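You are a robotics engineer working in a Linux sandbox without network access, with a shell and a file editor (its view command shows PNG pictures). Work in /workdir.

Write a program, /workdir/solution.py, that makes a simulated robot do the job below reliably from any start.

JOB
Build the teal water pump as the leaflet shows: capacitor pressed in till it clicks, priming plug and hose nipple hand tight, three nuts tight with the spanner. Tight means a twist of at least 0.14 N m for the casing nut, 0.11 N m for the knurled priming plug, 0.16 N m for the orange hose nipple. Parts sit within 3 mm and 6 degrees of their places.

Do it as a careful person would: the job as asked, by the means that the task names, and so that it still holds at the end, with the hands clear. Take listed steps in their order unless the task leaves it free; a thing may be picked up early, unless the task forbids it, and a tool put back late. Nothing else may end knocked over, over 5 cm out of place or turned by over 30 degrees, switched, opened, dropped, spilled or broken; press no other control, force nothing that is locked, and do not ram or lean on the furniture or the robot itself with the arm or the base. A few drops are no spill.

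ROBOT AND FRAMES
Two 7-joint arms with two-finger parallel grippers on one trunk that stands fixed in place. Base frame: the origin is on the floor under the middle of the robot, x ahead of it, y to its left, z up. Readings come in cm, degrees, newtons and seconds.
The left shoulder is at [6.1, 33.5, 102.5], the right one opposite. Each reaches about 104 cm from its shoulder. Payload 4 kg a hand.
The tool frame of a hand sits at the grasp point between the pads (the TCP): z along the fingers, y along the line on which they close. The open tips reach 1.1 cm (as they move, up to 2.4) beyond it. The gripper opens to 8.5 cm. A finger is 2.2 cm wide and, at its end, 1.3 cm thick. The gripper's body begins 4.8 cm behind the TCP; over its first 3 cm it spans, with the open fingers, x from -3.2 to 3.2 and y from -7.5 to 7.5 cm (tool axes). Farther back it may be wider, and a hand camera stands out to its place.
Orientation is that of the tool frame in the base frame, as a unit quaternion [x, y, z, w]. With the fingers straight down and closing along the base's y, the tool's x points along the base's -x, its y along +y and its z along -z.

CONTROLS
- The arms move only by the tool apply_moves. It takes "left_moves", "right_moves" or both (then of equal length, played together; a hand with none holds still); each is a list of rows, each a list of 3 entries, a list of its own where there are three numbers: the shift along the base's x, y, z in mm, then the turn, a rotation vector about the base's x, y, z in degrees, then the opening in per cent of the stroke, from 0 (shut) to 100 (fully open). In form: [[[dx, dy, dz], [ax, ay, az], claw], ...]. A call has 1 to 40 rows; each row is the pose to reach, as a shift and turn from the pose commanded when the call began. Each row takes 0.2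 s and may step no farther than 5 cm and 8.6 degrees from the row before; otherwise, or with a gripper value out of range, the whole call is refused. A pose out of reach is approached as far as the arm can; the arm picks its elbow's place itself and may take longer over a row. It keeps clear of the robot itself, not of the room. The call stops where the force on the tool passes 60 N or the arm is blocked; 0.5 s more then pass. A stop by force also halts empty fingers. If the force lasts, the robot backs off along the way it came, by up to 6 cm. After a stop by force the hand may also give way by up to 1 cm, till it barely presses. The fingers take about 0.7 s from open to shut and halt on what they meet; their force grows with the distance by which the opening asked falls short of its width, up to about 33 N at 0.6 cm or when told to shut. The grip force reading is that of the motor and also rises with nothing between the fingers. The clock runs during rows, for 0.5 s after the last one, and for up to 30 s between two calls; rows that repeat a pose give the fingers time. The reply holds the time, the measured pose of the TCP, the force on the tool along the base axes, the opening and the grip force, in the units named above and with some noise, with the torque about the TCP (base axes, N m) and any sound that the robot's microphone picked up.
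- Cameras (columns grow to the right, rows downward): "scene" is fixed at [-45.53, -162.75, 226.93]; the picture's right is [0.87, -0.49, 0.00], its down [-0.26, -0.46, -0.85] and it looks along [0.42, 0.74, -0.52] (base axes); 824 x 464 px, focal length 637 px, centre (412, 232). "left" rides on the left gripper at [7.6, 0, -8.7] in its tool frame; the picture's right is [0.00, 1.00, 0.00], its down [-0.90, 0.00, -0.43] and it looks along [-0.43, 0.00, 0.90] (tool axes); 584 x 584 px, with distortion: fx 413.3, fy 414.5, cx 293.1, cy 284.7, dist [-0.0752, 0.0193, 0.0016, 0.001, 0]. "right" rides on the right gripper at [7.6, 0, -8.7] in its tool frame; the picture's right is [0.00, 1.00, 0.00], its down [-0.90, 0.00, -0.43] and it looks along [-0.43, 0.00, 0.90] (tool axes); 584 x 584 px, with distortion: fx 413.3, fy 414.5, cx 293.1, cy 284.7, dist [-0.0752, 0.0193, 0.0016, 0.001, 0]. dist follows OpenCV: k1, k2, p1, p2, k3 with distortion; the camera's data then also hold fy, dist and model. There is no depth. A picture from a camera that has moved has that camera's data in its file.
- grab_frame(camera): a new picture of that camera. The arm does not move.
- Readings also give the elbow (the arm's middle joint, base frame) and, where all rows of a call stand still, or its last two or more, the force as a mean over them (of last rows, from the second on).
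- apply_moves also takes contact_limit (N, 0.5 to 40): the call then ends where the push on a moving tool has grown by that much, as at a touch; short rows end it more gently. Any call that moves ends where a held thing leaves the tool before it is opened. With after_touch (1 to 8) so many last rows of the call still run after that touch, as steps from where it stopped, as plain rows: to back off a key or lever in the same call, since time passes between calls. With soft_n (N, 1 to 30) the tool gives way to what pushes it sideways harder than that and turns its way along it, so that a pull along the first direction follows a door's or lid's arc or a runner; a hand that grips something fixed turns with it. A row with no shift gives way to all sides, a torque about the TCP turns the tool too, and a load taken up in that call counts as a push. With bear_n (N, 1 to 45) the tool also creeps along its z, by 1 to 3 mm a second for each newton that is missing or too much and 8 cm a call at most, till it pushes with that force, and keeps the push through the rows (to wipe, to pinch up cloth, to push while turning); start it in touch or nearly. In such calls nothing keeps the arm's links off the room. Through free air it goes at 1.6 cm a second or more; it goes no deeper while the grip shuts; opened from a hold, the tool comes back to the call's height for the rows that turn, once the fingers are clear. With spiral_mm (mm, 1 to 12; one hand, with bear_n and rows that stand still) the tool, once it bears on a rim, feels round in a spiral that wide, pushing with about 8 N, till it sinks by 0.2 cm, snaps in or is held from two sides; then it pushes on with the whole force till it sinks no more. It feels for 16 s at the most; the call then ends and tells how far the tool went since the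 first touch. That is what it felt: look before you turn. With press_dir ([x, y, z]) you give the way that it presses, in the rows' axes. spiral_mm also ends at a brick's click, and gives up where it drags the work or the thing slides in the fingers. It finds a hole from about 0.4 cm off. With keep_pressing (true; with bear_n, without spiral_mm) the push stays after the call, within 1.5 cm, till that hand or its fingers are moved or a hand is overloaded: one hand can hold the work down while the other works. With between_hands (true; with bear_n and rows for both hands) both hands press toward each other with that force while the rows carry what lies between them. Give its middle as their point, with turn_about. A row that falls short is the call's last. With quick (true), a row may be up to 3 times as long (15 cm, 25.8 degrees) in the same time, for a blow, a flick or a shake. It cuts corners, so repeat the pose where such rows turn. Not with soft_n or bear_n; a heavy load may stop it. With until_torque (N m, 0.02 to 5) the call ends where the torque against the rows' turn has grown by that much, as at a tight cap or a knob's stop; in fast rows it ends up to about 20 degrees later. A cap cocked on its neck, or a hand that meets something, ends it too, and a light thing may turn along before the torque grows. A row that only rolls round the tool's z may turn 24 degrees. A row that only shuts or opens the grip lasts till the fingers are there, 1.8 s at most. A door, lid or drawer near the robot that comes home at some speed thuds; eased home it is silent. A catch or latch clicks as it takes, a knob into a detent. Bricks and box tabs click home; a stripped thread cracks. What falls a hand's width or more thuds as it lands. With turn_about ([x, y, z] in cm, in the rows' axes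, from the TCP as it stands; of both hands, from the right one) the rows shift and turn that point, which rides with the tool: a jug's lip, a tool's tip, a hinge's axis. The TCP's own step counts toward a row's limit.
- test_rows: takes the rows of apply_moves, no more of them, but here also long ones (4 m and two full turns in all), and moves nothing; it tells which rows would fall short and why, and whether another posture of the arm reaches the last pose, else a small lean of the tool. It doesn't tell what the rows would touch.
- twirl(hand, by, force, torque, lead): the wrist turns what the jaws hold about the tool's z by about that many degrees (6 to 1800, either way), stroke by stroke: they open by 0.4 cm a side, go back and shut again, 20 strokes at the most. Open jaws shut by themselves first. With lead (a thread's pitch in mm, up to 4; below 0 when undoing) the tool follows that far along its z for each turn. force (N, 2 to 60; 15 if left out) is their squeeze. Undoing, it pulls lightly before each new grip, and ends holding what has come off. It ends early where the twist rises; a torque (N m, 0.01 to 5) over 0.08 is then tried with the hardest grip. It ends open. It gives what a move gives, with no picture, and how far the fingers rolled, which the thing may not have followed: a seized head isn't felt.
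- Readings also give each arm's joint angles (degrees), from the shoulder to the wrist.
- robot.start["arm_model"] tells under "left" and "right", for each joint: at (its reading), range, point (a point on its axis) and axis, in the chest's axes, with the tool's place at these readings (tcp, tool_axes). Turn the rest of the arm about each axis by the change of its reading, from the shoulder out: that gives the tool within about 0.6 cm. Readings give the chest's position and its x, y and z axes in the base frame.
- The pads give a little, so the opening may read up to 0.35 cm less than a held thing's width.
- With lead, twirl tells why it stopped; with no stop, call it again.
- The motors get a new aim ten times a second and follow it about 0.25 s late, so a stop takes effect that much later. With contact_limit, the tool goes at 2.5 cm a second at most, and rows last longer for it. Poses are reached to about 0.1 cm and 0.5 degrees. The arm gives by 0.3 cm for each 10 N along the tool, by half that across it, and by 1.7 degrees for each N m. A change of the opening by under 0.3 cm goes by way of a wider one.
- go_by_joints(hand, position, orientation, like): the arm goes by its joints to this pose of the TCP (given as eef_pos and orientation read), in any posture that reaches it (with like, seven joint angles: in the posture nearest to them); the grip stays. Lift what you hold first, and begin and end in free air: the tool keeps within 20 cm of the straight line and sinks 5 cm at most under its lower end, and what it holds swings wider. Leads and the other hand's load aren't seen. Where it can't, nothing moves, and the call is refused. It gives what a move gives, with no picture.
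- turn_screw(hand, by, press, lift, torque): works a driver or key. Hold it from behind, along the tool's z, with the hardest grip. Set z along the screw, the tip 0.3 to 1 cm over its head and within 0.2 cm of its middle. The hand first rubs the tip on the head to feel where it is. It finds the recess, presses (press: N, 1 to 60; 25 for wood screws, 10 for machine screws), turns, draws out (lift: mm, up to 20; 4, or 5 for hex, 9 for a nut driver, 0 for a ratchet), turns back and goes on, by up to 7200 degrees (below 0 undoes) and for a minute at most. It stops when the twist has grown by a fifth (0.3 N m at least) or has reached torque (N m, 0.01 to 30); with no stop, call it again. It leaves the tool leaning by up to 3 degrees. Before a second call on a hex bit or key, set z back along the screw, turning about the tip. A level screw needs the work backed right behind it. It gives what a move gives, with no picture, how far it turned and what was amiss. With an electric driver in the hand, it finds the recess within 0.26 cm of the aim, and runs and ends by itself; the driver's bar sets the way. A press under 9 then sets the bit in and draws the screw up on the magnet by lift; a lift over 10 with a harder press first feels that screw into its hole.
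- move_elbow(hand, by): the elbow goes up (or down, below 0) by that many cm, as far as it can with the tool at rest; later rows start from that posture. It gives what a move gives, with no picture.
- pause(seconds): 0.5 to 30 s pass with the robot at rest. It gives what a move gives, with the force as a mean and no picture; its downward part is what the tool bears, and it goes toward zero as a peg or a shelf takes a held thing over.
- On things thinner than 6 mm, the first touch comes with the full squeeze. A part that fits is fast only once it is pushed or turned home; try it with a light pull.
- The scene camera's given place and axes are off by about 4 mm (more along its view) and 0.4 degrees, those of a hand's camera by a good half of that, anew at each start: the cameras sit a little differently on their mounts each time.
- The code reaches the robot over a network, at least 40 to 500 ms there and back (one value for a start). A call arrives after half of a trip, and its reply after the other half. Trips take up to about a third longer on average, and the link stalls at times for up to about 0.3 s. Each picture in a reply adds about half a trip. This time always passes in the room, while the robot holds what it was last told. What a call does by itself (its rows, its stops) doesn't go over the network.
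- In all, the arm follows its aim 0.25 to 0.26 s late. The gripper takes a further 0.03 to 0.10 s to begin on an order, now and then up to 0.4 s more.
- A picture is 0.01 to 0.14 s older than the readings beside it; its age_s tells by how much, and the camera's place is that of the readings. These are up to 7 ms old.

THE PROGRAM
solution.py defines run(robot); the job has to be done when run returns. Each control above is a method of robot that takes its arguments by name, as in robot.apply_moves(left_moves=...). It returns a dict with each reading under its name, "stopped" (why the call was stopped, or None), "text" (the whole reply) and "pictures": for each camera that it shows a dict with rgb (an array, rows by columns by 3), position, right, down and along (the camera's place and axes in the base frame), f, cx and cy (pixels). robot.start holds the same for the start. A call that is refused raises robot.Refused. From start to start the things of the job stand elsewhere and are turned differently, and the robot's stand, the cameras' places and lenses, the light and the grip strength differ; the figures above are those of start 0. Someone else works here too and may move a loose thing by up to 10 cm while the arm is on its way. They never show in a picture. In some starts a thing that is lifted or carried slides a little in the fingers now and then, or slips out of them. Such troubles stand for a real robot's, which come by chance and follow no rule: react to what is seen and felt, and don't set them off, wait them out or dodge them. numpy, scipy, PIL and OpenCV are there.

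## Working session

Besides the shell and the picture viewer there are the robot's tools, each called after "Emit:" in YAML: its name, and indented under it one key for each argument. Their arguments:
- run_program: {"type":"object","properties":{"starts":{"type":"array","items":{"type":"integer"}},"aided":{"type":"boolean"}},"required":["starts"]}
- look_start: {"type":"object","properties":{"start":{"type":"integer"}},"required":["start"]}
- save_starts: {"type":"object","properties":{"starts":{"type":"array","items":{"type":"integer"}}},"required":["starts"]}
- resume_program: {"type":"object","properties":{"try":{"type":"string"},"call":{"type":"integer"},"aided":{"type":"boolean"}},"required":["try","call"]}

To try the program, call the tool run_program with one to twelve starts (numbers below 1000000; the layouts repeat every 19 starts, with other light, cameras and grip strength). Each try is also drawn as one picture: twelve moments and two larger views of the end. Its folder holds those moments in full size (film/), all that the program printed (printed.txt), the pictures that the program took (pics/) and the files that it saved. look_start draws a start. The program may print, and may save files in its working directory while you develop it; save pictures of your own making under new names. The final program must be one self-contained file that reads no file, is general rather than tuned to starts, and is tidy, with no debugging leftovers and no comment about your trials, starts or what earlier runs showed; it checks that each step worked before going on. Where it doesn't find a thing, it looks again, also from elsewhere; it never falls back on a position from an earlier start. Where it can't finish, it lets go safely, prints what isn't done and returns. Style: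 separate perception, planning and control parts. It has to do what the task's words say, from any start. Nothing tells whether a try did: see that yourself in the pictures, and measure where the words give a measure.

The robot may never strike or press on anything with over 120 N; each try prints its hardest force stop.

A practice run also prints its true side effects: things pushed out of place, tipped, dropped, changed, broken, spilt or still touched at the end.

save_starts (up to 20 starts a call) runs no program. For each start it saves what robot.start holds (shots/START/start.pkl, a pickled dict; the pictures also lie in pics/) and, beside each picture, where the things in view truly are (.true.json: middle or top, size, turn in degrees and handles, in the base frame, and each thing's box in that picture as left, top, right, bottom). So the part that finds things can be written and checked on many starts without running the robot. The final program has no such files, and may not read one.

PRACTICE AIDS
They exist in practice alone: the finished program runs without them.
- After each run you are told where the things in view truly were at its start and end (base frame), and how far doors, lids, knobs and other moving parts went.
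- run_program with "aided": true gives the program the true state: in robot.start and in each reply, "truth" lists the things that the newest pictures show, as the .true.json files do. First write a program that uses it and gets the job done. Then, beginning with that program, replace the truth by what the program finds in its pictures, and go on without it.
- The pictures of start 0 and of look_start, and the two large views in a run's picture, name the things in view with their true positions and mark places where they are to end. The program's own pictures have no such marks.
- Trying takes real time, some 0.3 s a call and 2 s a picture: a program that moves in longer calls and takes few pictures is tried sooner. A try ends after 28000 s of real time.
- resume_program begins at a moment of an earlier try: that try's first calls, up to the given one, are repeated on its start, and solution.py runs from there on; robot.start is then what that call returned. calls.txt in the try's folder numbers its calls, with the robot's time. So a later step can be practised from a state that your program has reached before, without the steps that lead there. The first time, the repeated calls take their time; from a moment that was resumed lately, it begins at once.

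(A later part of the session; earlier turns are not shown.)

```bash
cd /workdir; wc -l dev/src/*; cat dev/build.sh; cat dev/ed.py; cat dev/e.py
```

```text
   128 dev/src/10_head.py
   215 dev/src/20_parts.py
   524 dev/src/30_percept.py
   502 dev/src/40_plan.py
   173 dev/src/50_arm.py
   952 dev/src/60_job.py
  2494 total
#!/bin/bash
# build.sh final | build.sh [extra.py]
cd /workdir
if [ "$1" = final ]; then cat dev/src/*.py > solution.py; else cat dev/src/*.py dev/hooks.py $1 > solution.py; fi
python3 -m py_compile solution.py
H='dev/src/10_head.py'; M='dev/src/20_parts.py'; V='dev/src/30_percept.py'; P='dev/src/40_plan.py'; A='dev/src/50_arm.py'; J='dev/src/60_job.py'
def sub(fn,a,b,n=1):
    s=open(fn).read(); assert s.count(a)>=1,(fn,a)
    if n: assert s.count(a)==n,(fn,a,s.count(a))
    open(fn,'w').write(s.replace(a,b))
def block(fn,start,end,new):
    """replace from the line holding start up to (not including) end"""
    s=open(fn).read(); assert s.count(start)==1,(start,s.count(start)); i=s.index(start); j=s.index(end,i+len(start)) if end else len(s)
    open(fn,'w').write(s[:i]+new+s[j:])
def body(robot):
    DEV['limit']=6300
    variant='B' if int(sum(robot.start['left_eef_pos'])*100)%8<3 else 'A'; say('VARIANT',variant)
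    if variant=='B':
        f=_Job.turn_nut
        def g(s,thread,goal): return f(s,thread,goal+30 if goal==NUT_RUN and len(s.threads)==1 else goal)
        _Job.turn_nut=g
    _run(robot)
DEV['body']=body
```

```bash
cd /workdir; sed -n 1,520p dev/src/60_job*
```

```text
# ======================================================================================
# The job
# ======================================================================================

BENCH_GUESS = 74.0
WORK_AREA = (46.0, 91.0, -4.0, 62.0)
LEVEL_VIEWS = ((54, 42, 36, 0, 25), (70, 44, 36, 0, 25), (68, 14, 36, 0, 25), (52, 14, 32, 0, 25))
SLANTED_VIEWS = ((66, 24, 37, -65, 15), (60, 30, 37, 0, 0), (66, 30, 37, 60, 15), (76, 32, 34, 0, 55))
LOOSE = (HOUSING, CASING, SHIELD, GASKET, IMPELLER, ROTOR, SPANNER, BEARING, NIPPLE, CAPACITOR, SEAL, PLUG)
LIKELY = 0.3                # an outline's score that confirms a thing where it is expected


@dataclass(eq=False)
class Thing:
    """A loose part: where it was last seen lying and, while it is carried, its pose in the hand."""
    part: Part
    pose: np.ndarray = None
    held: np.ndarray = None
    near: np.ndarray = None     # where it was lost from sight
    home: np.ndarray = None     # where it is put back
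    ground: Ground = None       # what stands round it, once it has gone astray
    shun: tuple = ()            # grasps that have been tried on it in vain where it lies
    misses: int = 0             # tries at it since it was last held or drawn out
    in_the_way: bool = False    # whether the pump has been moved aside for it

    def trail(self):
        """Points over which it may have fallen."""
        ends = [pose[:2, 3] for pose in (self.home, self.near) if pose is not None]
        return np.linspace(ends[0], ends[-1], 12) if ends else np.zeros((0, 2))

    def stuck(self):
        """Whether it has gone astray to where the fingers don't get round it."""
        return self.ground is not None and self.misses >= 3 and self.part not in (GASKET, SPANNER)


@dataclass
class Thread:
    """A nut on its stud."""
    axis: np.ndarray
    outward: float              # the direction from the pump's middle to the stud
    turn: float = 0.0           # how far the fingers have turned the nut
    firm: bool = False

    @property
    def phase(self):
        """How far into a stroke the fingers lie on its flats."""
        return (self.turn + NUT_STROKE / 2) % NUT_STROKE

    def hand(self, phase=0.0):
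        return turned(nut_hand(self.axis, self.outward), -phase, self.axis)


class Job:
    def __init__(self, robot):
        self.arm = Arm(robot)
        self.bench = BENCH_GUESS
        self.things = [Thing(part) for part in (*LOOSE, NUT, NUT, NUT)]
        self.pump = None
        self.station = None             # where the pump is to stand for the step in hand
        self.look = HOUSING             # how the pump looks by now
        self.height = ROTOR.rest + ROTOR.height
        self.headroom = 0.0             # for a thing that may have fallen on the pump
        self.carried = None
        self.maps = {}                  # of the bench as it was found
        self.key = 0.0                  # the turn of the shaft's flat in the housing
        self.threads = {}               # by the angle of the stud
        self.spanner_turn = 0.0         # made on the nut in work
        self.spanner_turns = []         # made on the nuts before it
        self.ringed = None              # the axis of the nut that the spanner is on
        self.threaded = False           # whether the fitting in work has taken its thread

    # ---------------------------------------------------------------- finding things

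    def thing(self, part):
        return next(thing for thing in self.things if thing.part is part)

    def clear(self, hang=2.6):
        """The height at which the tool passes over everything with so much hanging below it."""
        return self.bench + self.height + self.headroom + 1.5 + hang

    def sweep(self, stations):
        views = []
        for x, y, distance, yaw, tilt in stations:
            pose = view_pose(np.array([x, y, self.bench]), distance, yaw, tilt)
            self.arm.travel(self.arm.kinematics.within_reach(pose), self.clear())
            views.append(self.arm.look())
        return views

    def taken(self, thing, core=5.0):
        """Places that belong to other things, each with its radius."""
        places = [(other.pose, other.part.radius) for other in self.things
                  if other is not thing and other.pose is not None]
        if self.pump is None:
            return places
        studs = [(frame(self.stud(angle)), 1.0) for angle in STUD_ANGLES if thing.part is NUT]
        return places + studs + [(self.pump, core)]

    def pump_bodies(self):
        if self.pump is None:
            return []
        bodies = [(FINS + STUDS + ring(1.5, self.height)).points, CAPACITOR.body * [1.2, 1.2, 1] + CAPACITOR_SEAT.foot]
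        bodies += [np.r_[CASING.body, OUTLET.points] + CASING_SEAT.foot] if self.look is CLOSED else []
        return [place(self.pump, points) for points in bodies]

    def bodies(self, thing):
        """Everything that is known but one thing, each as points whose hull holds it."""
        return self.pump_bodies() + [place(other.pose, other.part.body) for other in self.things
                                     if other is not thing and other.pose is not None]

    def survey(self):
        """Calibrates the camera and finds the bench and the parts on it."""
        arm = self.arm
        arm.robot.go_by_joints(hand="right", position=[37, -35, 108], orientation=[0, 1, 0, 0])
        level, slanted = self.sweep(LEVEL_VIEWS), self.sweep(SLANTED_VIEWS)
        arm.mount = calibrate(level + slanted)
        for view in level + slanted:
            view.correct(arm.mount)
        heights = []
        for thing in self.things:
            found = detect(level, thing.part, self.bench + thing.part.rest, WORK_AREA, self.taken(thing), rise=0.3)
            if found and found[0][1] > thing.part.sure:
                thing.pose = found[0][0]
                heights.append(thing.pose[2, 3] - thing.part.rest)
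        if not heights:
            raise Failed("no part of the pump is to be seen")
        self.bench = float(np.median(heights))
        for thing in self.things:
            if thing.pose is not None:
                thing.pose[2, 3] = self.bench + thing.part.rest
        for stations, views in ((LEVEL_VIEWS, level), (SLANTED_VIEWS, slanted)):
            self.maps[stations] = [bench_map(view, self.bench) for view in views]
        housing = self.thing(HOUSING)
        self.pump = self.search(housing) if housing.pose is None else housing.pose
        self.things.remove(housing)

    def leads(self, thing):
        """Points where a lost thing may rest: where it was lost, where something like it shows, or on the pump."""
        part, taken = thing.part, self.taken(thing)
        if part.wide and self.headroom:
            yield self.pump[:3, 3] + [-2.5, 0.0, self.height - 4.0]
        if thing.near is not None and (self.pump is None or gap(thing.near, self.pump) > 6.0):
            yield np.r_[thing.near[:2, 3], self.bench]
        for stations in (LEVEL_VIEWS, SLANTED_VIEWS):
            views = self.sweep(stations)
            found = [fit for rest in {part.rest, 0.0} for fit in detect(views, part, self.bench + rest, WORK_AREA, taken)]
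            found = [(np.r_[pose[:2, 3], self.bench], score) for pose, score in sorted(found, key=lambda fit: -fit[1])]
            yield from [point for point, score in found[:2] if score > part.sure]
            maps = [bench_map(without(view, self.bodies(thing)), self.bench) for view in views]
            yield from novelties(maps, self.maps[stations], part, self.bench, thing.trail())[:10]
            yield from [point for point, score in found[:2] if score > 0.2]
            if self.pump is not None and stations is LEVEL_VIEWS:
                views = self.look_round(self.pump[:3, 3] + UP * (self.height - 3), 26)
                found = [fit for rise in np.arange(6.0, self.height + 0.5) for fit in
                         detect(views, part, self.bench + rise, around(self.pump, 9.0), self.hidden(thing), 1, 0.6)]
                yield from [pose[:3, 3] - UP for pose, score in sorted(found, key=lambda fit: -fit[1])[:2] if score > 0.2]

    def hidden(self, thing):
        """Places where something else would pass for a thing."""
        return self.taken(thing, 1.5 if thing.part.colour == "grey" else 0.0)

    def look_round(self, point, distance):
        """Three pictures of a place, from above and from the sides that the pump doesn't hide."""
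        arm, views = self.arm, []
        away = 180.0 if self.pump is None else bearing_of(point - self.pump[:3, 3])
        obstacles = np.vstack([point, TEST_PANEL + UP * self.bench, *self.bodies(None)])
        for offset in (polar(1, away), polar(distance / 3, away - 70), polar(distance / 3, away + 70)):
            pose = view_pose(np.minimum(point + offset, [86, 53, 999]), distance)
            while clearance(arm.kinematics.within_reach(pose), STROKE, obstacles) < 2.5:
                pose = raised(pose, 1.0)
            arm.travel(arm.kinematics.within_reach(pose), self.clear())
            views.append(without(arm.look(), self.pump_bodies()[:1] if point[2] < self.bench + 4 else []))
        return views

    def search(self, thing):
        """The pose of a lost thing, whichever way up it rests."""
        part, seen, best = thing.part, [], (None, 0.0)
        self.arm.grip(STROKE)
        for point in self.leads(thing):
            if all(np.linalg.norm(point - other) > 1.2 + 0.3 * part.extent for other in seen):
                try:
                    views = self.look_round(point, 16.5 + max(part.extent, part.height / 2))
                except Failed:
                    self.withdraw()
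                    continue
                seen.append(point)
                steep = self.pump is not None and gap(frame(point), self.pump) < 11.0 and len(seen) < 8
                best = max(best, study(views, part, point, self.hidden(thing), steep), key=lambda fit: fit[1])
                if best[1] > part.sure or (best[1] > LIKELY and len(seen) > 3):
                    return best[0]
        if best[1] > 0.25:
            return best[0]
        raise Failed(f"the {part.name} is not to be found")

    def lose(self, thing, near):
        if thing.near is None or gap(near, thing.near) > 1.0:
            thing.shun = ()
        thing.pose, thing.near = None, near

    def spot(self, thing):
        """Renews a thing's pose from close by."""
        view, was, part = self.arm.look(), thing.pose, thing.part
        if lean_of(was) > 0.1:
            found = [refine([view], part.outline, was, (0.3, 0.3, 0, 0, 0, 3 * bool(part.period)))]
        else:
            found = detect([view], part, was[2, 3], around(was, 1.0), count=2)
        if found and found[0][1] > LIKELY:
            pose = found[0][0]
            spin = wrap(yaw_of(pose) - yaw_of(was), part.period) if part.period else 0.0
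            thing.pose = frame(pose[:3, 3], turn(UP, spin) @ was[:3, :3])
            if gap(pose, was) < 0.6:
                return view
            thing.shun = ()
        else:
            self.lose(thing, was)
        raise Failed("it was not where it had been")

    def sight_pump(self, view):
        """Renews the pump's pose from a picture; if it isn't where it was, finds it anew."""
        if self.carried:
            view = past(view, self.carried.part, self.carried.held)
        pose, score = refine([view], self.look.outline, self.pump, (0.4, 0.4, 0, 0, 0, 3))
        if score < LIKELY:
            self.find_pump()
            raise Failed("the pump was not where it had been")
        self.pump = pose

    def find_pump(self, *looks):
        """Finds the pump round its last place, as it has looked so far or in other ways."""
        arm, thing = self.arm, self.carried
        for yaw, distance in ((0, 22), (-30, 28), (30, 28)):
            pose = view_pose(self.pump[:3, 3] + UP * self.height, distance, yaw)
            if thing:
                pose = shifted(pose, polar(-8.0, yaw + 60 * (thing.part is SPANNER)))
            arm.travel(arm.kinematics.within_reach(pose), self.clear(self.hang()))
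            view = past(arm.look(), thing.part, thing.held) if thing else arm.look()
            for look in (self.look, *looks):
                found = detect([view], look, self.bench, around(self.pump, 13.0), count=3)
                if found and found[0][1] > LIKELY:
                    pose = found[0][0]
                    options = [turned(pose, a, pose[:3, 3]) for a in np.arange(0, 360, look.period)]
                    pose = min(options, key=lambda option: abs(wrap(yaw_of(option) - yaw_of(self.pump))))
                    self.pump = refine([view], look.outline, pose, (0.3, 0.3, 0, 0, 0, 2))[0]
                    return
        raise Failed("the pump is not to be found")

    def overview(self, *looks):
        """A picture of the pump from straight above, between the open fingers; renews its pose."""
        arm = self.arm
        for _ in range(2):
            pose = view_pose(self.pump[:3, 3] + UP * self.height, 17, yaw_of(self.pump) / 2)
            arm.travel(arm.kinematics.within_reach(pose), self.clear())
            arm.grip(STROKE)
            view = arm.look()
            for look in (*looks, self.look):
                pose, score = refine([view], look.outline, self.pump, (0.4, 0.4, 0, 0, 0, 3))
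                if score > LIKELY:
                    self.pump = pose
                    return view
            self.find_pump(*looks)
        raise Failed("the pump doesn't show clearly")

    # ---------------------------------------------------------------- handling

    def hang(self):
        """How far below the tool point the fingers or their load reach."""
        if not self.carried:
            return 2.6
        pose = self.arm.pose @ self.carried.held
        sag = self.carried.part.extent * np.sin(np.radians(lean_of(pose))) * (lean_of(pose) > 20)
        return max(2.6, self.arm.pose[2, 3] - pose[2, 3] + min(sag, 6.0))

    def fetch(self, thing, grip, goal=None, period=0.0):
        """Takes a thing up from where it lies, with a grip that will also do at a goal."""
        arm, part = self.arm, thing.part
        if thing.pose is not None and self.hemmed_in(thing, thing.pose):
            self.lose(thing, thing.pose)
        if thing.pose is not None and thing.stuck():
            self.draw_out(thing, thing.pose)
        if thing.pose is None:
            self.recover(thing)
            self.tow(self.station)
        if part is IMPELLER:
            self.find_flat(thing)
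        if part is GASKET and thing.ground:
            grip = replace(grip, period=0)
        thing.misses += 1
        obstacles = np.vstack(self.bodies(thing))
        yaw, tilt = choose_grasp(arm.kinematics, grip, thing.pose, obstacles, goal, period, thing.shun, thing.ground)
        foot, tipped = thing.pose[:3, 3], tipping(thing.pose)
        if not part.period:
            thing.pose = tipped @ upright(foot, yaw - grip.yaw)
        on_part = inverse(thing.pose) @ tipped @ grip.pose(foot, yaw, tilt)
        above = max(0.0, part.height - grip.low) + 0.8
        thing.shun += (thing.pose @ on_part,)
        arm.grip(grip.width + grip.spare)
        arm.travel(arm.kinematics.within_reach(thing.pose @ raised(on_part, above + 2.7)), self.clear(),
                   [thing.pose @ on_part])
        self.spot(thing)
        if arm.move(thing.pose @ raised(on_part, above), pace=0.5, contact_limit=6):
            raise Failed("the fingers met something")
        self.take(thing, thing.pose, thing.pose @ on_part, grip.width, 0.25 + max(0.0, -grip.low))
        self.check_hold(arm.look())

    def take(self, thing, pose, grasp, width, short):
        """Goes down round a thing, shuts the fingers and lifts it; they may stop so far short of the grasp."""
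        arm, opening = self.arm, self.arm.opening
        touched = arm.move(grasp, pace=0.25, contact_limit=5)
        if arm.pose[2, 3] > grasp[2, 3] + short:
            raise Failed("the fingers met something")
        if not touched:
            arm.settle(grasp, 0.06, 2)
        if abs(arm.grip(0.0) - width) > 0.4:
            arm.grip(opening)
            raise Failed("the fingers did not close on it")
        thing.held, self.carried, arm.load = inverse(arm.pose) @ pose, thing, arm.width
        on_pump = pose[2, 3] > self.bench + 6.0 and not fallen(thing.part, pose)
        if thing.home is None or not (thing.part is SPANNER or on_pump):
            thing.home = pose
        arm.step(UP * 3.0, pace=1.0)
        thing.shun, thing.misses, self.headroom = (), 0, 0.0

    def recover(self, thing):
        """Finds a lost thing, and stands it up in the open if it has fallen over or lies at the pump's foot."""
        part = thing.part
        for _ in range(7):
            pose = self.search(thing)
            maps = [bench_map(view, self.bench) for view in self.sweep(LEVEL_VIEWS)]
            thing.ground = Ground(maps, self.maps[LEVEL_VIEWS], self.bodies(thing), self.bench)
            if not (fallen(part, pose) or thing.in_the_way or self.hemmed_in(thing, pose)):
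                thing.pose = pose
                return
            self.lose(thing, frame(waist(part, pose)[0]))
            if self.hemmed_in(thing, pose):
                self.make_room(thing)
            elif thing.stuck():
                self.draw_out(thing, pose)
            else:
                self.turn_over(thing, pose)
        raise Failed("it doesn't stay upright")

    def hemmed_in(self, thing, pose):
        """Whether a thing that the fingers have missed lies close to the pump."""
        part = thing.part
        if not (thing.ground and thing.misses and part.solid) or thing.in_the_way:
            return False
        point = place(inverse(self.pump), waist(part, pose)[0])
        room = min(np.hypot(*point[:2]) - 6.0, np.hypot(*(point - CUP)[:2]) - 1.8) - part.radius
        return point[2] < 4.5 and room < 3.5

    def make_room(self, thing):
        """Shifts the pump along its length, away from a thing that lies at its foot."""
        beyond = (inverse(self.pump) @ thing.near)[0, 3] > 2.5
        self.haul(self.pump @ frame((-4.5 if beyond else 7.0, 0, 0)))
        thing.in_the_way, thing.misses, thing.shun = True, 0, ()

    def turn_over(self, thing, pose):
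        """Takes a part and sets it down in the open: upright, or at least so that it can be stood up next."""
        arm, part = self.arm, thing.part
        clear = self.clear(3.0 + max(part.height / 2, part.radius))
        thing.misses += 1
        lift = choose_lift(arm.kinematics, part, pose, thing.ground, thing.shun, clear)
        thing.shun += (lift.grasp,)
        if thing.in_the_way:
            thing.ground.add(place(raised(self.station, self.bench), PUMP_ROOM))
        spot = choose_spot(arm.kinematics, part, pose, lift, thing.ground, clear)
        arm.grip(lift.width + LIFT_SPARE)
        arm.travel(raised(lift.grasp, 4.0), clear, [lift.grasp])
        arm.settle(raised(lift.grasp, 2.5), 0.06, 2)
        self.take(thing, pose, lift.grasp, lift.width, 0.5)
        thing.in_the_way = False
        arm.travel(raised(spot, 4.0), clear, [spot])
        arm.settle(raised(spot, 1.2), 0.1, 2)
        arm.lower(2.0, 3, 0.08)
        self.part_with()
        arm.grip(lift.width + LIFT_SPARE)
        if part is SHIELD and lift.tilt > 45:
            self.topple(thing)
        arm.step(UP * 4.0, pace=0.5)

    def topple(self, thing):
        """Lets go of the shield, which stands on its edge, and draws it over by its upper ear."""
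        arm, yaw = self.arm, yaw_of(self.arm.pose)
        hook = pinch(thing.near[:3, 3] + polar(3.0, yaw, 4.3), 0.0, yaw, 30.0, 0.0)
        arm.step(-3.5 * arm.pose[:3, 2], pace=0.3)
        arm.travel(raised(hook, 3.0), self.clear(), [hook])
        arm.grip(0.0)
        arm.move(hook, pace=0.5, contact_limit=5)
        arm.step(polar(-5.5, yaw, 1.0), pace=0.4, contact_limit=8)
        self.lose(thing, shifted(thing.near, polar(-4.7, yaw)))

    def draw_out(self, thing, pose):
        """Bears on a part with the shut fingers and draws it to where there is room to take it."""
        arm, thing.misses = self.arm, 0
        hand, shift = choose_drag(arm.kinematics, thing.part, pose, thing.ground, self.clear())
        arm.grip(0.0)
        arm.travel(raised(hand, 4.0), self.clear(), [hand, shifted(hand, shift)])
        if not arm.lower(5.5, 4, 0.2):
            raise Failed("the fingers did not find it")
        arm.step(-UP * 0.25)
        start = arm.pose
        arm.step(shift, pace=0.4, contact_limit=20)
        self.lose(thing, shifted(pose @ frame(UP * min(thing.part.height / 2, 4.2)), (arm.pose - start)[:3, 3]))
        arm.step(UP * 3.0, pace=0.5)

    def check_hold(self, view):
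        thing = self.carried
        held, score = in_hand(view, thing.part, thing.held)
        if score > 0.2:
            thing.held = held

    def holding(self, pose):
        """The hand's pose that gives the carried thing this pose."""
        return pose @ inverse(self.carried.held)

    def foot_height(self):
        """Of the carried thing, over the bench."""
        return (self.arm.pose @ self.carried.held)[2, 3] - self.bench

    def release(self):
        self.carried = None
        self.arm.grip(self.arm.width + 0.7)

    def part_with(self):
        """Notes that the carried thing is no longer in the hand, and where that was."""
        thing = self.carried
        self.lose(thing, self.arm.pose @ thing.held @ frame(UP * min(thing.part.height / 2, 4.2)))
        self.carried, self.ringed, self.arm.load = None, None, 0.0

    def withdraw(self):
        """Takes the hand straight up, off whatever it is at."""
        arm = self.arm
        if self.ringed is not None:
            self.ring_off()
        rise = self.clear(self.hang()) - arm.pose[2, 3]
        if rise > 0.5 and arm.move(arm.kinematics.within_reach(raised(arm.aim, min(rise, 4.0))), pace=0.5,
                                   contact_limit=14 if self.carried else 8):
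            raise Failed("the hand is caught on something")

    def put_back(self):
        """Sets the carried thing down where it was taken from."""
        arm, thing = self.arm, self.carried
        arm.travel(arm.kinematics.within_reach(self.holding(raised(thing.home, 3.0))), self.clear(self.hang()))
        if not self.holds_fallen():
            self.check_hold(arm.look())
        arm.settle(self.holding(raised(thing.home, 1.2)), 0.06, 3)
        arm.lower(1.2 if thing.part is SPANNER else 1.5, 5)
        if self.holds_fallen():
            self.part_with()
        else:
            thing.pose = thing.home
        self.release()
        self.withdraw()

    def holds_fallen(self):
        return self.carried is not None and fallen(self.carried.part, self.carried.home)

    def attempt(self, label, action, *arguments, tries=14):
        """Runs a step, and again after a mishap; every other time with a fresh grip."""
        for count in range(tries):
            try:
                if count:
                    self.withdraw()
                    if self.holds_fallen() or (self.carried and count % 2 == 0):
                        self.put_back()
                return action(*arguments)
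            except (Failed, self.arm.robot.Refused) as trouble:
                print(f"{label}: {trouble}")
                if isinstance(trouble, Dropped):
                    thing = self.carried
                    self.part_with()
                    self.headroom = min(thing.part.extent, 4.0) * self.lost_at_pump(thing)
        raise Failed(label)

    # ---------------------------------------------------------------- moving the pump

    def tow(self, station):
        """Brings the pump to where the hand can work on it from straight above."""
        self.station = station
        for _ in range(5):
            ready = workable(self.arm.kinematics, self.pump) if self.look is CLOSED else stands_at(self.pump, station)
            if ready or any(thing.in_the_way for thing in self.things):
                return
            if self.carried:
                self.put_back()
            self.haul(station)
        raise Failed("the pump doesn't follow to its working place")

    def haul(self, goal):
        """Draws the pump by its cup toward a goal, as far as one grip goes."""
        def at_cup(pump):
            return CUP_GRIP.pose(place(pump, CUP * [1, 1, 0]), yaw_of(pump) + lag)

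        arm = self.arm
        if self.look is CLOSED:
            self.find_pump()
        route = tow_path(self.pump, goal)
        lag = np.clip(-0.15 * (yaw_of(self.pump) + yaw_of(route[-1])), -15, 15)
        ahead = [at_cup(pump) for pump in (self.pump, *route[::4], route[-1])]
        arm.travel(arm.kinematics.within_reach(ahead[0] @ frame((0, 0, -7))), self.clear(), ahead)
        arm.grip(CUP_GRIP.width + CUP_GRIP.spare)
        if self.look is not CLOSED:
            self.sight_pump(arm.look())
        route = tow_path(self.pump, goal)
        if arm.move(at_cup(self.pump), pace=0.5, contact_limit=10):
            raise Failed("the fingers met something at the cup")
        if abs(arm.grip(0.0) - CUP_GRIP.width) < 0.4:
            arm.follow([(at_cup(pump), 0.0) for pump in route + route[-1:] * 2])
            self.pump = route[-1]
        arm.grip(CUP_GRIP.width + CUP_GRIP.spare)
        self.find_pump()

    # ---------------------------------------------------------------- stacking

    def bring(self, seat, key):
        """Carries a part over its seat; gives its pose there for a height of its foot.

        key: its turn in the housing, if that matters.
        """
        arm, part = self.arm, seat.part
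        yaw = yaw_of(arm.pose @ self.carried.held)
```

```bash
cd /workdir; sed -n 520,960p dev/src/60_job*
```

```text
        yaw = yaw_of(arm.pose @ self.carried.held)
        if seat.period:
            in_fingers = yaw - yaw_of(arm.pose)
            yaw = in_fingers + wrap(yaw_of(self.pump) + key - in_fingers, seat.period)
        else:
            yaw = np.clip(yaw, -20, 20)
        yaw -= yaw_of(self.pump)

        def above(height):
            return self.pump @ upright([*seat.foot[:2], height], yaw)

        passing = self.height + 0.8
        ahead = [self.holding(above(passing)), self.holding(above(seat.foot[2]))]
        if self.look is CLOSED:
            self.find_pump()
            arm.travel(self.holding(above(seat.entry + 2.5)), self.clear(self.hang()), ahead[1:])
        else:
            arm.travel(standoff(ahead[0], 5.0 + part.radius), self.clear(self.hang()), ahead)
            view = arm.look()
            self.sight_pump(view)
            self.check_hold(view)
            arm.move(self.holding(above(passing)))
        view = arm.look()
        self.check_hold(view)
        if part is NUT:
            self.sight_stud(view, above(STUD_TOP))
        return above

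    def set_on(self, seat, key=0.0):
        """Brings the carried part to the pump and lowers it into its seat."""
        arm, above = self.arm, self.bring(seat, key)
        depth = seat.reach or seat.foot[2]
        arm.move(self.holding(above(seat.entry + 1.0)), pace=1.5)
        arm.settle(self.holding(above(seat.entry + 0.25)), 0.045, 4)
        arm.heard = ""
        if depth > seat.entry:
            return
        if self.foot_height() > depth + 1.2:
            arm.lower(self.foot_height() - depth - 0.7, 6, 0.2)
        for force in (5, 10) if seat.reach else (5, 10, 0):
            if force:
                arm.lower(self.foot_height() - depth + 0.6, force, 0.08)
            else:
                arm.feel(8)
            if self.foot_height() < depth + seat.slack:
                return
        arm.move(self.holding(above(max(seat.entry + 1.0, self.foot_height()))), pace=0.8)
        raise Failed("it stops short of its seat")

    def seen_in(self, seat):
        """Looks whether a part sits in its place."""
        view = self.overview(seat.look) if seat.look else self.overview()
        part, expected = seat.part, self.pump @ frame(seat.foot)
        if part.period:
            expected = best_yaw([view], part.outline, expected, min(part.period, 60))
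        pose, score = refine([view], part.outline, expected, (0.3, 0.3, 0.5, 2, 2, 3 * bool(part.period)), 0.005)
        proud = pose[2, 3] - expected[2, 3]
        return (score > part.sure and colour_share([view], part, pose) > 0.35 and lean_of(pose) < 5
                and gap(pose, expected) < 0.25 + 0.4 * max(proud, 0) and -0.65 < proud < seat.proud)

    def lost_at_pump(self, thing):
        return thing.pose is None and not self.carried and thing.near is not None and gap(thing.near, self.pump) < 10

    def landed_in(self, seat):
        """Looks whether a part that was lost from sight at the pump has come into its place."""
        try:
            return self.lost_at_pump(self.thing(seat.part)) and self.seen_in(seat)
        except Failed:
            return False

    def fitted(self, seat):
        self.things.remove(self.thing(seat.part))
        self.headroom = 0.0
        self.height = max(self.height, seat.foot[2] + seat.part.height)
        self.look = seat.look or self.look

    def shaft_yaw(self):
        """The turn of the shaft's flat in the housing, seen against the black seal."""
        views = []
        for side in (3.2, -3.2):
            self.arm.travel(view_pose(place(self.pump, [0, side, SHAFT_TOP]), 14.5), self.bench + SHAFT_TOP + 2.5)
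            views.append(self.arm.look())
        return wrap(shaft_flat(views, self.pump @ frame(ROTOR_SEAT.foot)) - yaw_of(self.pump))

    def stack(self, seat, station):
        """Puts one part of the stack into its place."""
        arm, part = self.arm, seat.part
        thing = self.thing(part)
        if self.landed_in(seat):
            if part is CAPACITOR:
                self.press_again(seat)
            return self.fitted(seat)
        self.tow(station)
        if not self.carried:
            self.key = self.shaft_yaw() if part is IMPELLER else 0.0
            self.fetch(thing, seat.grip, self.pump @ upright(seat.foot, self.key), seat.period)
        self.set_on(seat, self.key)
        if part is CAPACITOR:
            self.press_home()
        if 3 < abs(self.key) < 40:
            play = np.copysign(5.0, self.key)
            arm.orbit(self.pump[:3, 3], -self.key - play)
            arm.orbit(self.pump[:3, 3], play)
        self.part_with()
        self.release()
        self.height = max(self.height, seat.foot[2] + part.height)
        self.withdraw()
        if not self.seen_in(seat):
            raise Failed("it is not seen in its place")
        return self.fitted(seat)

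    def find_flat(self, thing):
        """Looks straight down the impeller's bore for its flat."""
        self.arm.travel(view_pose(thing.pose[:3, 3] + UP * 1.5, 15.5), self.clear())
        self.arm.grip(STROKE)
        view = self.spot(thing)
        thing.pose = with_flat_found(view, thing.pose)

    def press_home(self):
        """Presses the capacitor on until its catch is heard."""
        for force in (9, 13, 0):
            if "snap" in self.arm.heard or "click" in self.arm.heard:
                return
            if force:
                self.arm.lower(0.8, force, 0.05)
        raise Failed("no click was heard")

    def press_again(self, seat):
        """Presses the shut fingers on a capacitor that stands in its cup, unless it is felt to be home."""
        arm = self.arm
        top = pinch(place(self.pump, seat.foot + UP * CAPACITOR.height), 0.0, 0.0, 10.0, -0.2)
        arm.grip(0.0)
        arm.travel(raised(top, 2.5), self.clear(), [top])
        arm.heard = ""
        arm.lower(3.0, 5)
        if arm.pose[2, 3] > top[2, 3] + 0.2:
            self.press_home()
        self.withdraw()

    # ---------------------------------------------------------------- nuts

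    def stud(self, angle, height=0.0):
        return place(self.pump, polar(STUD_CIRCLE, angle, height))

    def sight_stud(self, view, expected):
        """Corrects the pump's place by the end of one stud."""
        pose, score = refine([view], STUD_END, expected, (0.2, 0.2, 0, 0, 0, 0), 0.02)
        if score > 0.4:
            self.pump = shifted(self.pump, (pose - expected)[:3, 3])

    def nut_shows(self, angle):
        """Looks whether there is a nut on a stud."""
        view = self.overview()
        stud = frame(self.stud(angle, 14.0))
        found = detect([view], NUT, stud[2, 3], around(stud, 0.6), count=2, rise=0.4)
        return bool(found) and found[0][1] > NUT.sure

    def fit_nut(self, angle):
        """Sets a nut on a stud and runs it down with the fingers to just over the casing."""
        arm, thing = self.arm, self.thing(NUT)
        self.tow(SCREWING_PLACE)
        if self.lost_at_pump(thing) and self.nut_shows(angle):
            turn_so_far = self.threads[angle].turn if angle in self.threads else 0.0
            self.threads[angle] = Thread(self.stud(angle), yaw_of(self.pump) + angle, turn_so_far)
        else:
            if not self.carried:
                self.fetch(thing, NUT_SEATS[angle].grip)
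            self.set_on(NUT_SEATS[angle], angle + yaw_of(arm.pose @ thing.held) - yaw_of(arm.pose))
            self.threads[angle] = Thread(np.r_[(arm.pose @ thing.held)[:2, 3], self.bench], yaw_of(self.pump) + angle)
            self.part_with()
        self.headroom = 0.0
        self.turn_nut(self.threads[angle], NUT_RUN)
        self.things.remove(thing)

    def snug_nuts(self):
        """Turns the nuts down in turn, a little at a time, so that the casing doesn't tip."""
        self.overview()
        for angle, thread in self.threads.items():
            if gap(frame(thread.axis), frame(self.stud(angle))) > 0.2:
                thread.axis, thread.outward = self.stud(angle), yaw_of(self.pump) + angle
        for more, thread in itertools.product(NUT_ROUNDS, self.threads.values()):
            if not thread.firm and thread.turn < NUT_RUN + more:
                self.turn_nut(thread, NUT_RUN + more)
        if not all(thread.firm for thread in self.threads.values()):
            for thread in self.threads.values():
                thread.turn -= NUT_ROUNDS[-1] * (not thread.firm)
            raise Failed("a nut doesn't take the thread")

    def reach_round(self, start, opening, ahead=()):
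        """Brings the open fingers round a part that is on its thread."""
        arm = self.arm
        arm.grip(opening)
        if np.linalg.norm((start - arm.pose)[:3, 3]) > 2.0:
            arm.travel(raised(start, 2.0), self.clear(), [start, *ahead])
        if arm.move(start, pace=0.3, contact_limit=6) and np.linalg.norm((start - arm.pose)[:3, 3]) > 0.3:
            raise Failed("the fingers met something beside it")

    def turn_nut(self, thread, goal):
        """Turns a nut with the fingers until it is firm or has gone so far in all; near its seat it feels its way."""
        arm, start, axis = self.arm, thread.hand(), thread.axis
        self.reach_round(thread.hand(thread.phase), NUT_LOOSE, [start, thread.hand(NUT_STROKE)])
        arm.move(thread.hand(thread.phase))
        arm.grip(NUT_SHUT)
        twists = [0.0]
        while thread.turn < goal and not thread.firm:
            if arm.pose[2, 3] > start[2, 3] + 0.14:
                arm.grip(NUT_LOOSE)
                arm.settle(raised(thread.hand(thread.phase), -0.03), 0.05, 2)
                arm.grip(NUT_SHUT)
            if abs(arm.width - 1.35) > 0.3:
                raise Failed("it is not between the fingers")
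            if thread.turn < NUT_RUN - 7 * NUT_STROKE:
                strokes = 1 if thread.phase else 4
                if arm.follow((nut_stroke(start, axis, thread.phase) + nut_regrip(start, axis)) * strokes, quick=True):
                    raise Failed("the fingers met something beside the nut")
                thread.turn += strokes * NUT_STROKE - thread.phase
                continue
            near = NUT_RUN <= thread.turn < NUT_RUN + NUT_ROUNDS[-2] or twists[-1] > 0.05
            end = min(thread.phase + (5.0 if near else 30.0), thread.phase + goal - thread.turn, NUT_STROKE)
            stroke = nut_stroke(start, axis, thread.phase, end, 1 + int((end - thread.phase) / 7.6))
            arm.follow(stroke + stroke[-1:] * 2)
            thread.turn += end - thread.phase
            twists.append(arm.twist(axis))
            thread.firm = min(twists[-2:]) > 0.05 and sum(twists[-2:]) > NUT_FIRM * 2
            if end == NUT_STROKE and thread.turn < goal and not thread.firm:
                arm.follow(nut_regrip(start, axis), quick=True)
        arm.grip(NUT_LOOSE)
        self.withdraw()

    def aim_ring(self, angle, first):
        """Brings the spanner's ring square over a nut, as early in the sweep as the nut's corners allow."""
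        arm, thing = self.arm, self.carried
        for count in range(7):
            view = arm.look()
            if count == 0:
                self.check_hold(view)
                if self.spanner_askew():
                    raise Failed("the spanner has shifted in the fingers")
            sight = sight_ring(view, arm.pose @ thing.held, self.stud(angle, STUD_TOP))
            if sight is None:
                self.find_pump()
                raise Failed("the stud doesn't show through the ring")
            spanner, stud, corner = sight
            thing.held = inverse(view.tool) @ spanner
            self.pump = shifted(self.pump, stud - self.stud(angle, STUD_TOP))
            limit = first + np.copysign(1.5, wrap(yaw_of(spanner) - first + 30))
            askew = wrap(limit - (limit - corner) % 60 - yaw_of(spanner))
            miss = (stud - spanner[:3, 3]) * [1, 1, 0]
            if np.linalg.norm(miss) < 0.04 + 0.015 * count and abs(askew) < 1.5 + 0.3 * count:
                return
            arm.orbit(spanner[:3, 3], askew)
            arm.step(0.8 * miss, hold=3)

    def spanner_askew(self):
        return abs(self.carried.held[2, 0]) > 0.06

    def ring_on(self, angle, first):
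        """Lowers the spanner's ring round a nut; where it lands on top, it feels for the way on."""
        arm = self.arm
        for _ in range(3):
            self.aim_ring(angle, first)
            free, self.ringed = arm.force[2], self.stud(angle)
            arm.step(-UP * (self.foot_height() - 14.4), pace=0.2, hold=3)
            for radius in (0.14, 0.22, 0.0):
                if self.sink_ring(free):
                    return
                if radius:
                    arm.follow(wiggle(raised(arm.aim, 0.02), self.stud(angle), radius), contact_limit=3)
                    arm.wait()
            self.ring_off()
        raise Failed("the ring doesn't go on")

    def sink_ring(self, free):
        """Lowers the ring until it bears on something; tells whether it is round the nut by then."""
        arm = self.arm
        for _ in range(14):
            aside = arm.sidestep()
            if self.foot_height() < NUT_FOOT + 0.2 or (arm.force[2] - free > 1.3 and not aside.any()):
                break
            arm.step(aside - UP * 0.13 * (arm.force[2] - free < 1.3), hold=3)
        return self.foot_height() < NUT_FOOT + 0.4

    def ring_off(self):
        """Lifts the ring off its nut with a light pull, and rocks it loose where it binds."""
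        arm, centre = self.arm, self.ringed
        for count, force in enumerate((2.5, 2.5, 3.0, 3.5, 4.0, 5.0, 6.0, 7.0)):
            arm.relax(centre)
            rise = STUD_TOP + 0.3 - self.foot_height()
            if not arm.follow(rocking(arm.aim, centre, rise, 1.5 * bool(count)), contact_limit=force):
                self.ringed = None
                return
            arm.step(-UP * 0.1, hold=3)
        raise Failed("the ring sticks on the nut")

    def pull(self, centre, last):
        """Turns the spanner in small steps; tells whether the nut holds the twist."""
        arm, twist = self.arm, 0.0
        while twist < NUT_TWIST and wrap(yaw_of(arm.aim @ self.carried.held) - last) > 0:
            step = 3.0 if twist < 0.09 else 1.5
            arm.orbit(centre, -step, hold=3)
            self.spanner_turn += step
            twist = arm.twist(centre)
            if twist > NUT_TWIST:
                arm.wait()
                twist = (twist + arm.twist(centre)) / 2
        arm.orbit(centre, 0.8 + 8 * max(twist, 0.0), hold=3)
        return twist >= NUT_TWIST

    def tighten(self, angle):
        """Turns a nut with the spanner until it is tight, and notes how far it turned."""
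        arm, thing = self.arm, self.thing(SPANNER)
        self.tow(SCREWING_PLACE)
        if self.carried and self.spanner_askew():
            self.put_back()
        if not self.carried:
            self.fetch(thing, SPANNER_GRIP)
        first, last = spanner_sweep(arm.kinematics, self.pump, angle)
        hovers = [self.holding(upright(self.stud(angle, STUD_TOP + 0.3), a)) for a in (first - 30, first, last)]
        arm.travel(hovers[0], self.clear(), hovers[1:])
        for _ in range(10):
            self.ring_on(angle, first)
            tight = self.pull(self.stud(angle), last)
            self.ring_off()
            if tight:
                self.withdraw()
                self.spanner_turns.append(self.spanner_turn)
                self.spanner_turn = 0.0
                return
        raise Failed("it doesn't get tight")

    def go_over_nuts(self):
        """Goes on round the nuts until the other two have stayed tight since the last one was drawn down."""
        turns = self.spanner_turns
        while len(turns) < 5 or (max(turns[-2:]) > SPANNER_PLAY and len(turns) < 12):
            self.tighten(STUD_ANGLES[len(turns) % 3])

    def stow_spanner(self):
        if not self.carried and self.thing(SPANNER).pose is None:
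            self.fetch(self.thing(SPANNER), SPANNER_GRIP)
        if self.carried:
            self.put_back()

    # ---------------------------------------------------------------- fittings

    def start_thread(self, seat):
        """Sets a fitting into its port, gives it its first turn and tries it with a light pull; gives its foot."""
        arm = self.arm
        self.set_on(seat)
        foot = (arm.pose @ self.carried.held)[:3, 3]
        sink = 0.06 + FITTING_LEAD * FIRST_TURN / 360
        arm.follow([(raised(turned(arm.aim, -FIRST_TURN * share, foot), -sink * share), 0.0)
                    for share in np.linspace(0, 1, 23)[1:]])
        for _ in range(6):
            arm.step(UP * 0.1, hold=3)
            if arm.force[2] < -2.5:
                arm.step(-UP * 0.1)
                self.part_with()
                self.threaded = True
                arm.grip(seat.grip.width + 1.0)
                arm.orbit(foot, FIRST_TURN)
                return foot
        raise Failed("it doesn't take the thread")

    def screw_in(self, seat):
        """Sets a fitting into its port and turns it hand tight."""
        arm, thing = self.arm, self.thing(seat.part)
        self.tow(SCREWING_PLACE)
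        if self.threaded:
            self.overview()
            foot = place(self.pump, seat.foot + UP * 0.25)
        else:
            if not self.carried:
                self.fetch(thing, seat.grip)
            foot = self.start_thread(seat)
        self.height = max(self.height, seat.entry + seat.part.height)
        self.reach_round(seat.grip.pose(foot, 0.0), seat.grip.width + 1.0)
        stops = 0
        for _ in range(5):
            arm.call("twirl", hand="left", by=1440, force=15, torque=seat.twist, lead=10 * FITTING_LEAD)
            arm.opening = arm.width
            if arm.width < seat.grip.width / 2:
                self.threaded = False
                raise Failed("it has come out of its port")
            stops = stops + 1 if "rose to the torque" in arm.reply["text"] else 0
            if stops == 2:
                break
        else:
            raise Failed("it doesn't get tight")
        self.withdraw()
        if not self.seen_in(seat):
            raise Failed("it is not seen in its place")
        self.threaded = False
        self.fitted(seat)

    # ---------------------------------------------------------------- the whole

    def steps(self):
        yield "finding the parts", self.survey
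        for seat in STACK_SEATS:
            yield f"fitting the {seat.part.name}", self.stack, seat, STACKING_PLACE
        yield "fitting the casing", self.stack, CASING_SEAT, SCREWING_PLACE
        for number, angle in enumerate(STUD_ANGLES, 1):
            yield f"running down nut {number}", self.fit_nut, angle
        yield "turning the nuts finger tight", self.snug_nuts
        for number, angle in enumerate(STUD_ANGLES, 1):
            yield f"tightening nut {number}", self.tighten, angle
        yield "going over the nuts again", self.go_over_nuts
        yield "putting the spanner back", self.stow_spanner
        for seat in (PLUG_SEAT, NIPPLE_SEAT):
            yield f"screwing in the {seat.part.name}", self.screw_in, seat

    def park(self):
        """Sets down what is still held and takes the hand well clear."""
        self.withdraw()
        if self.carried:
            self.put_back()
        self.arm.travel(frame(PARKING_PLACE + UP * self.bench, hand_axes(0)), self.clear())


def run(robot):
    job = Job(robot)
    steps = list(job.steps())
    try:
        while steps:
            job.attempt(*steps[0])
            del steps[0]
        print("The pump is built.")
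    except Exception as trouble:
        print(f"Stopped ({trouble}). Not done: " + "; ".join(label for label, *_ in steps))
    try:
        job.attempt("taking the hand away", job.park, tries=3)
    except Failed:
        print("The hand could not be taken away.")
```

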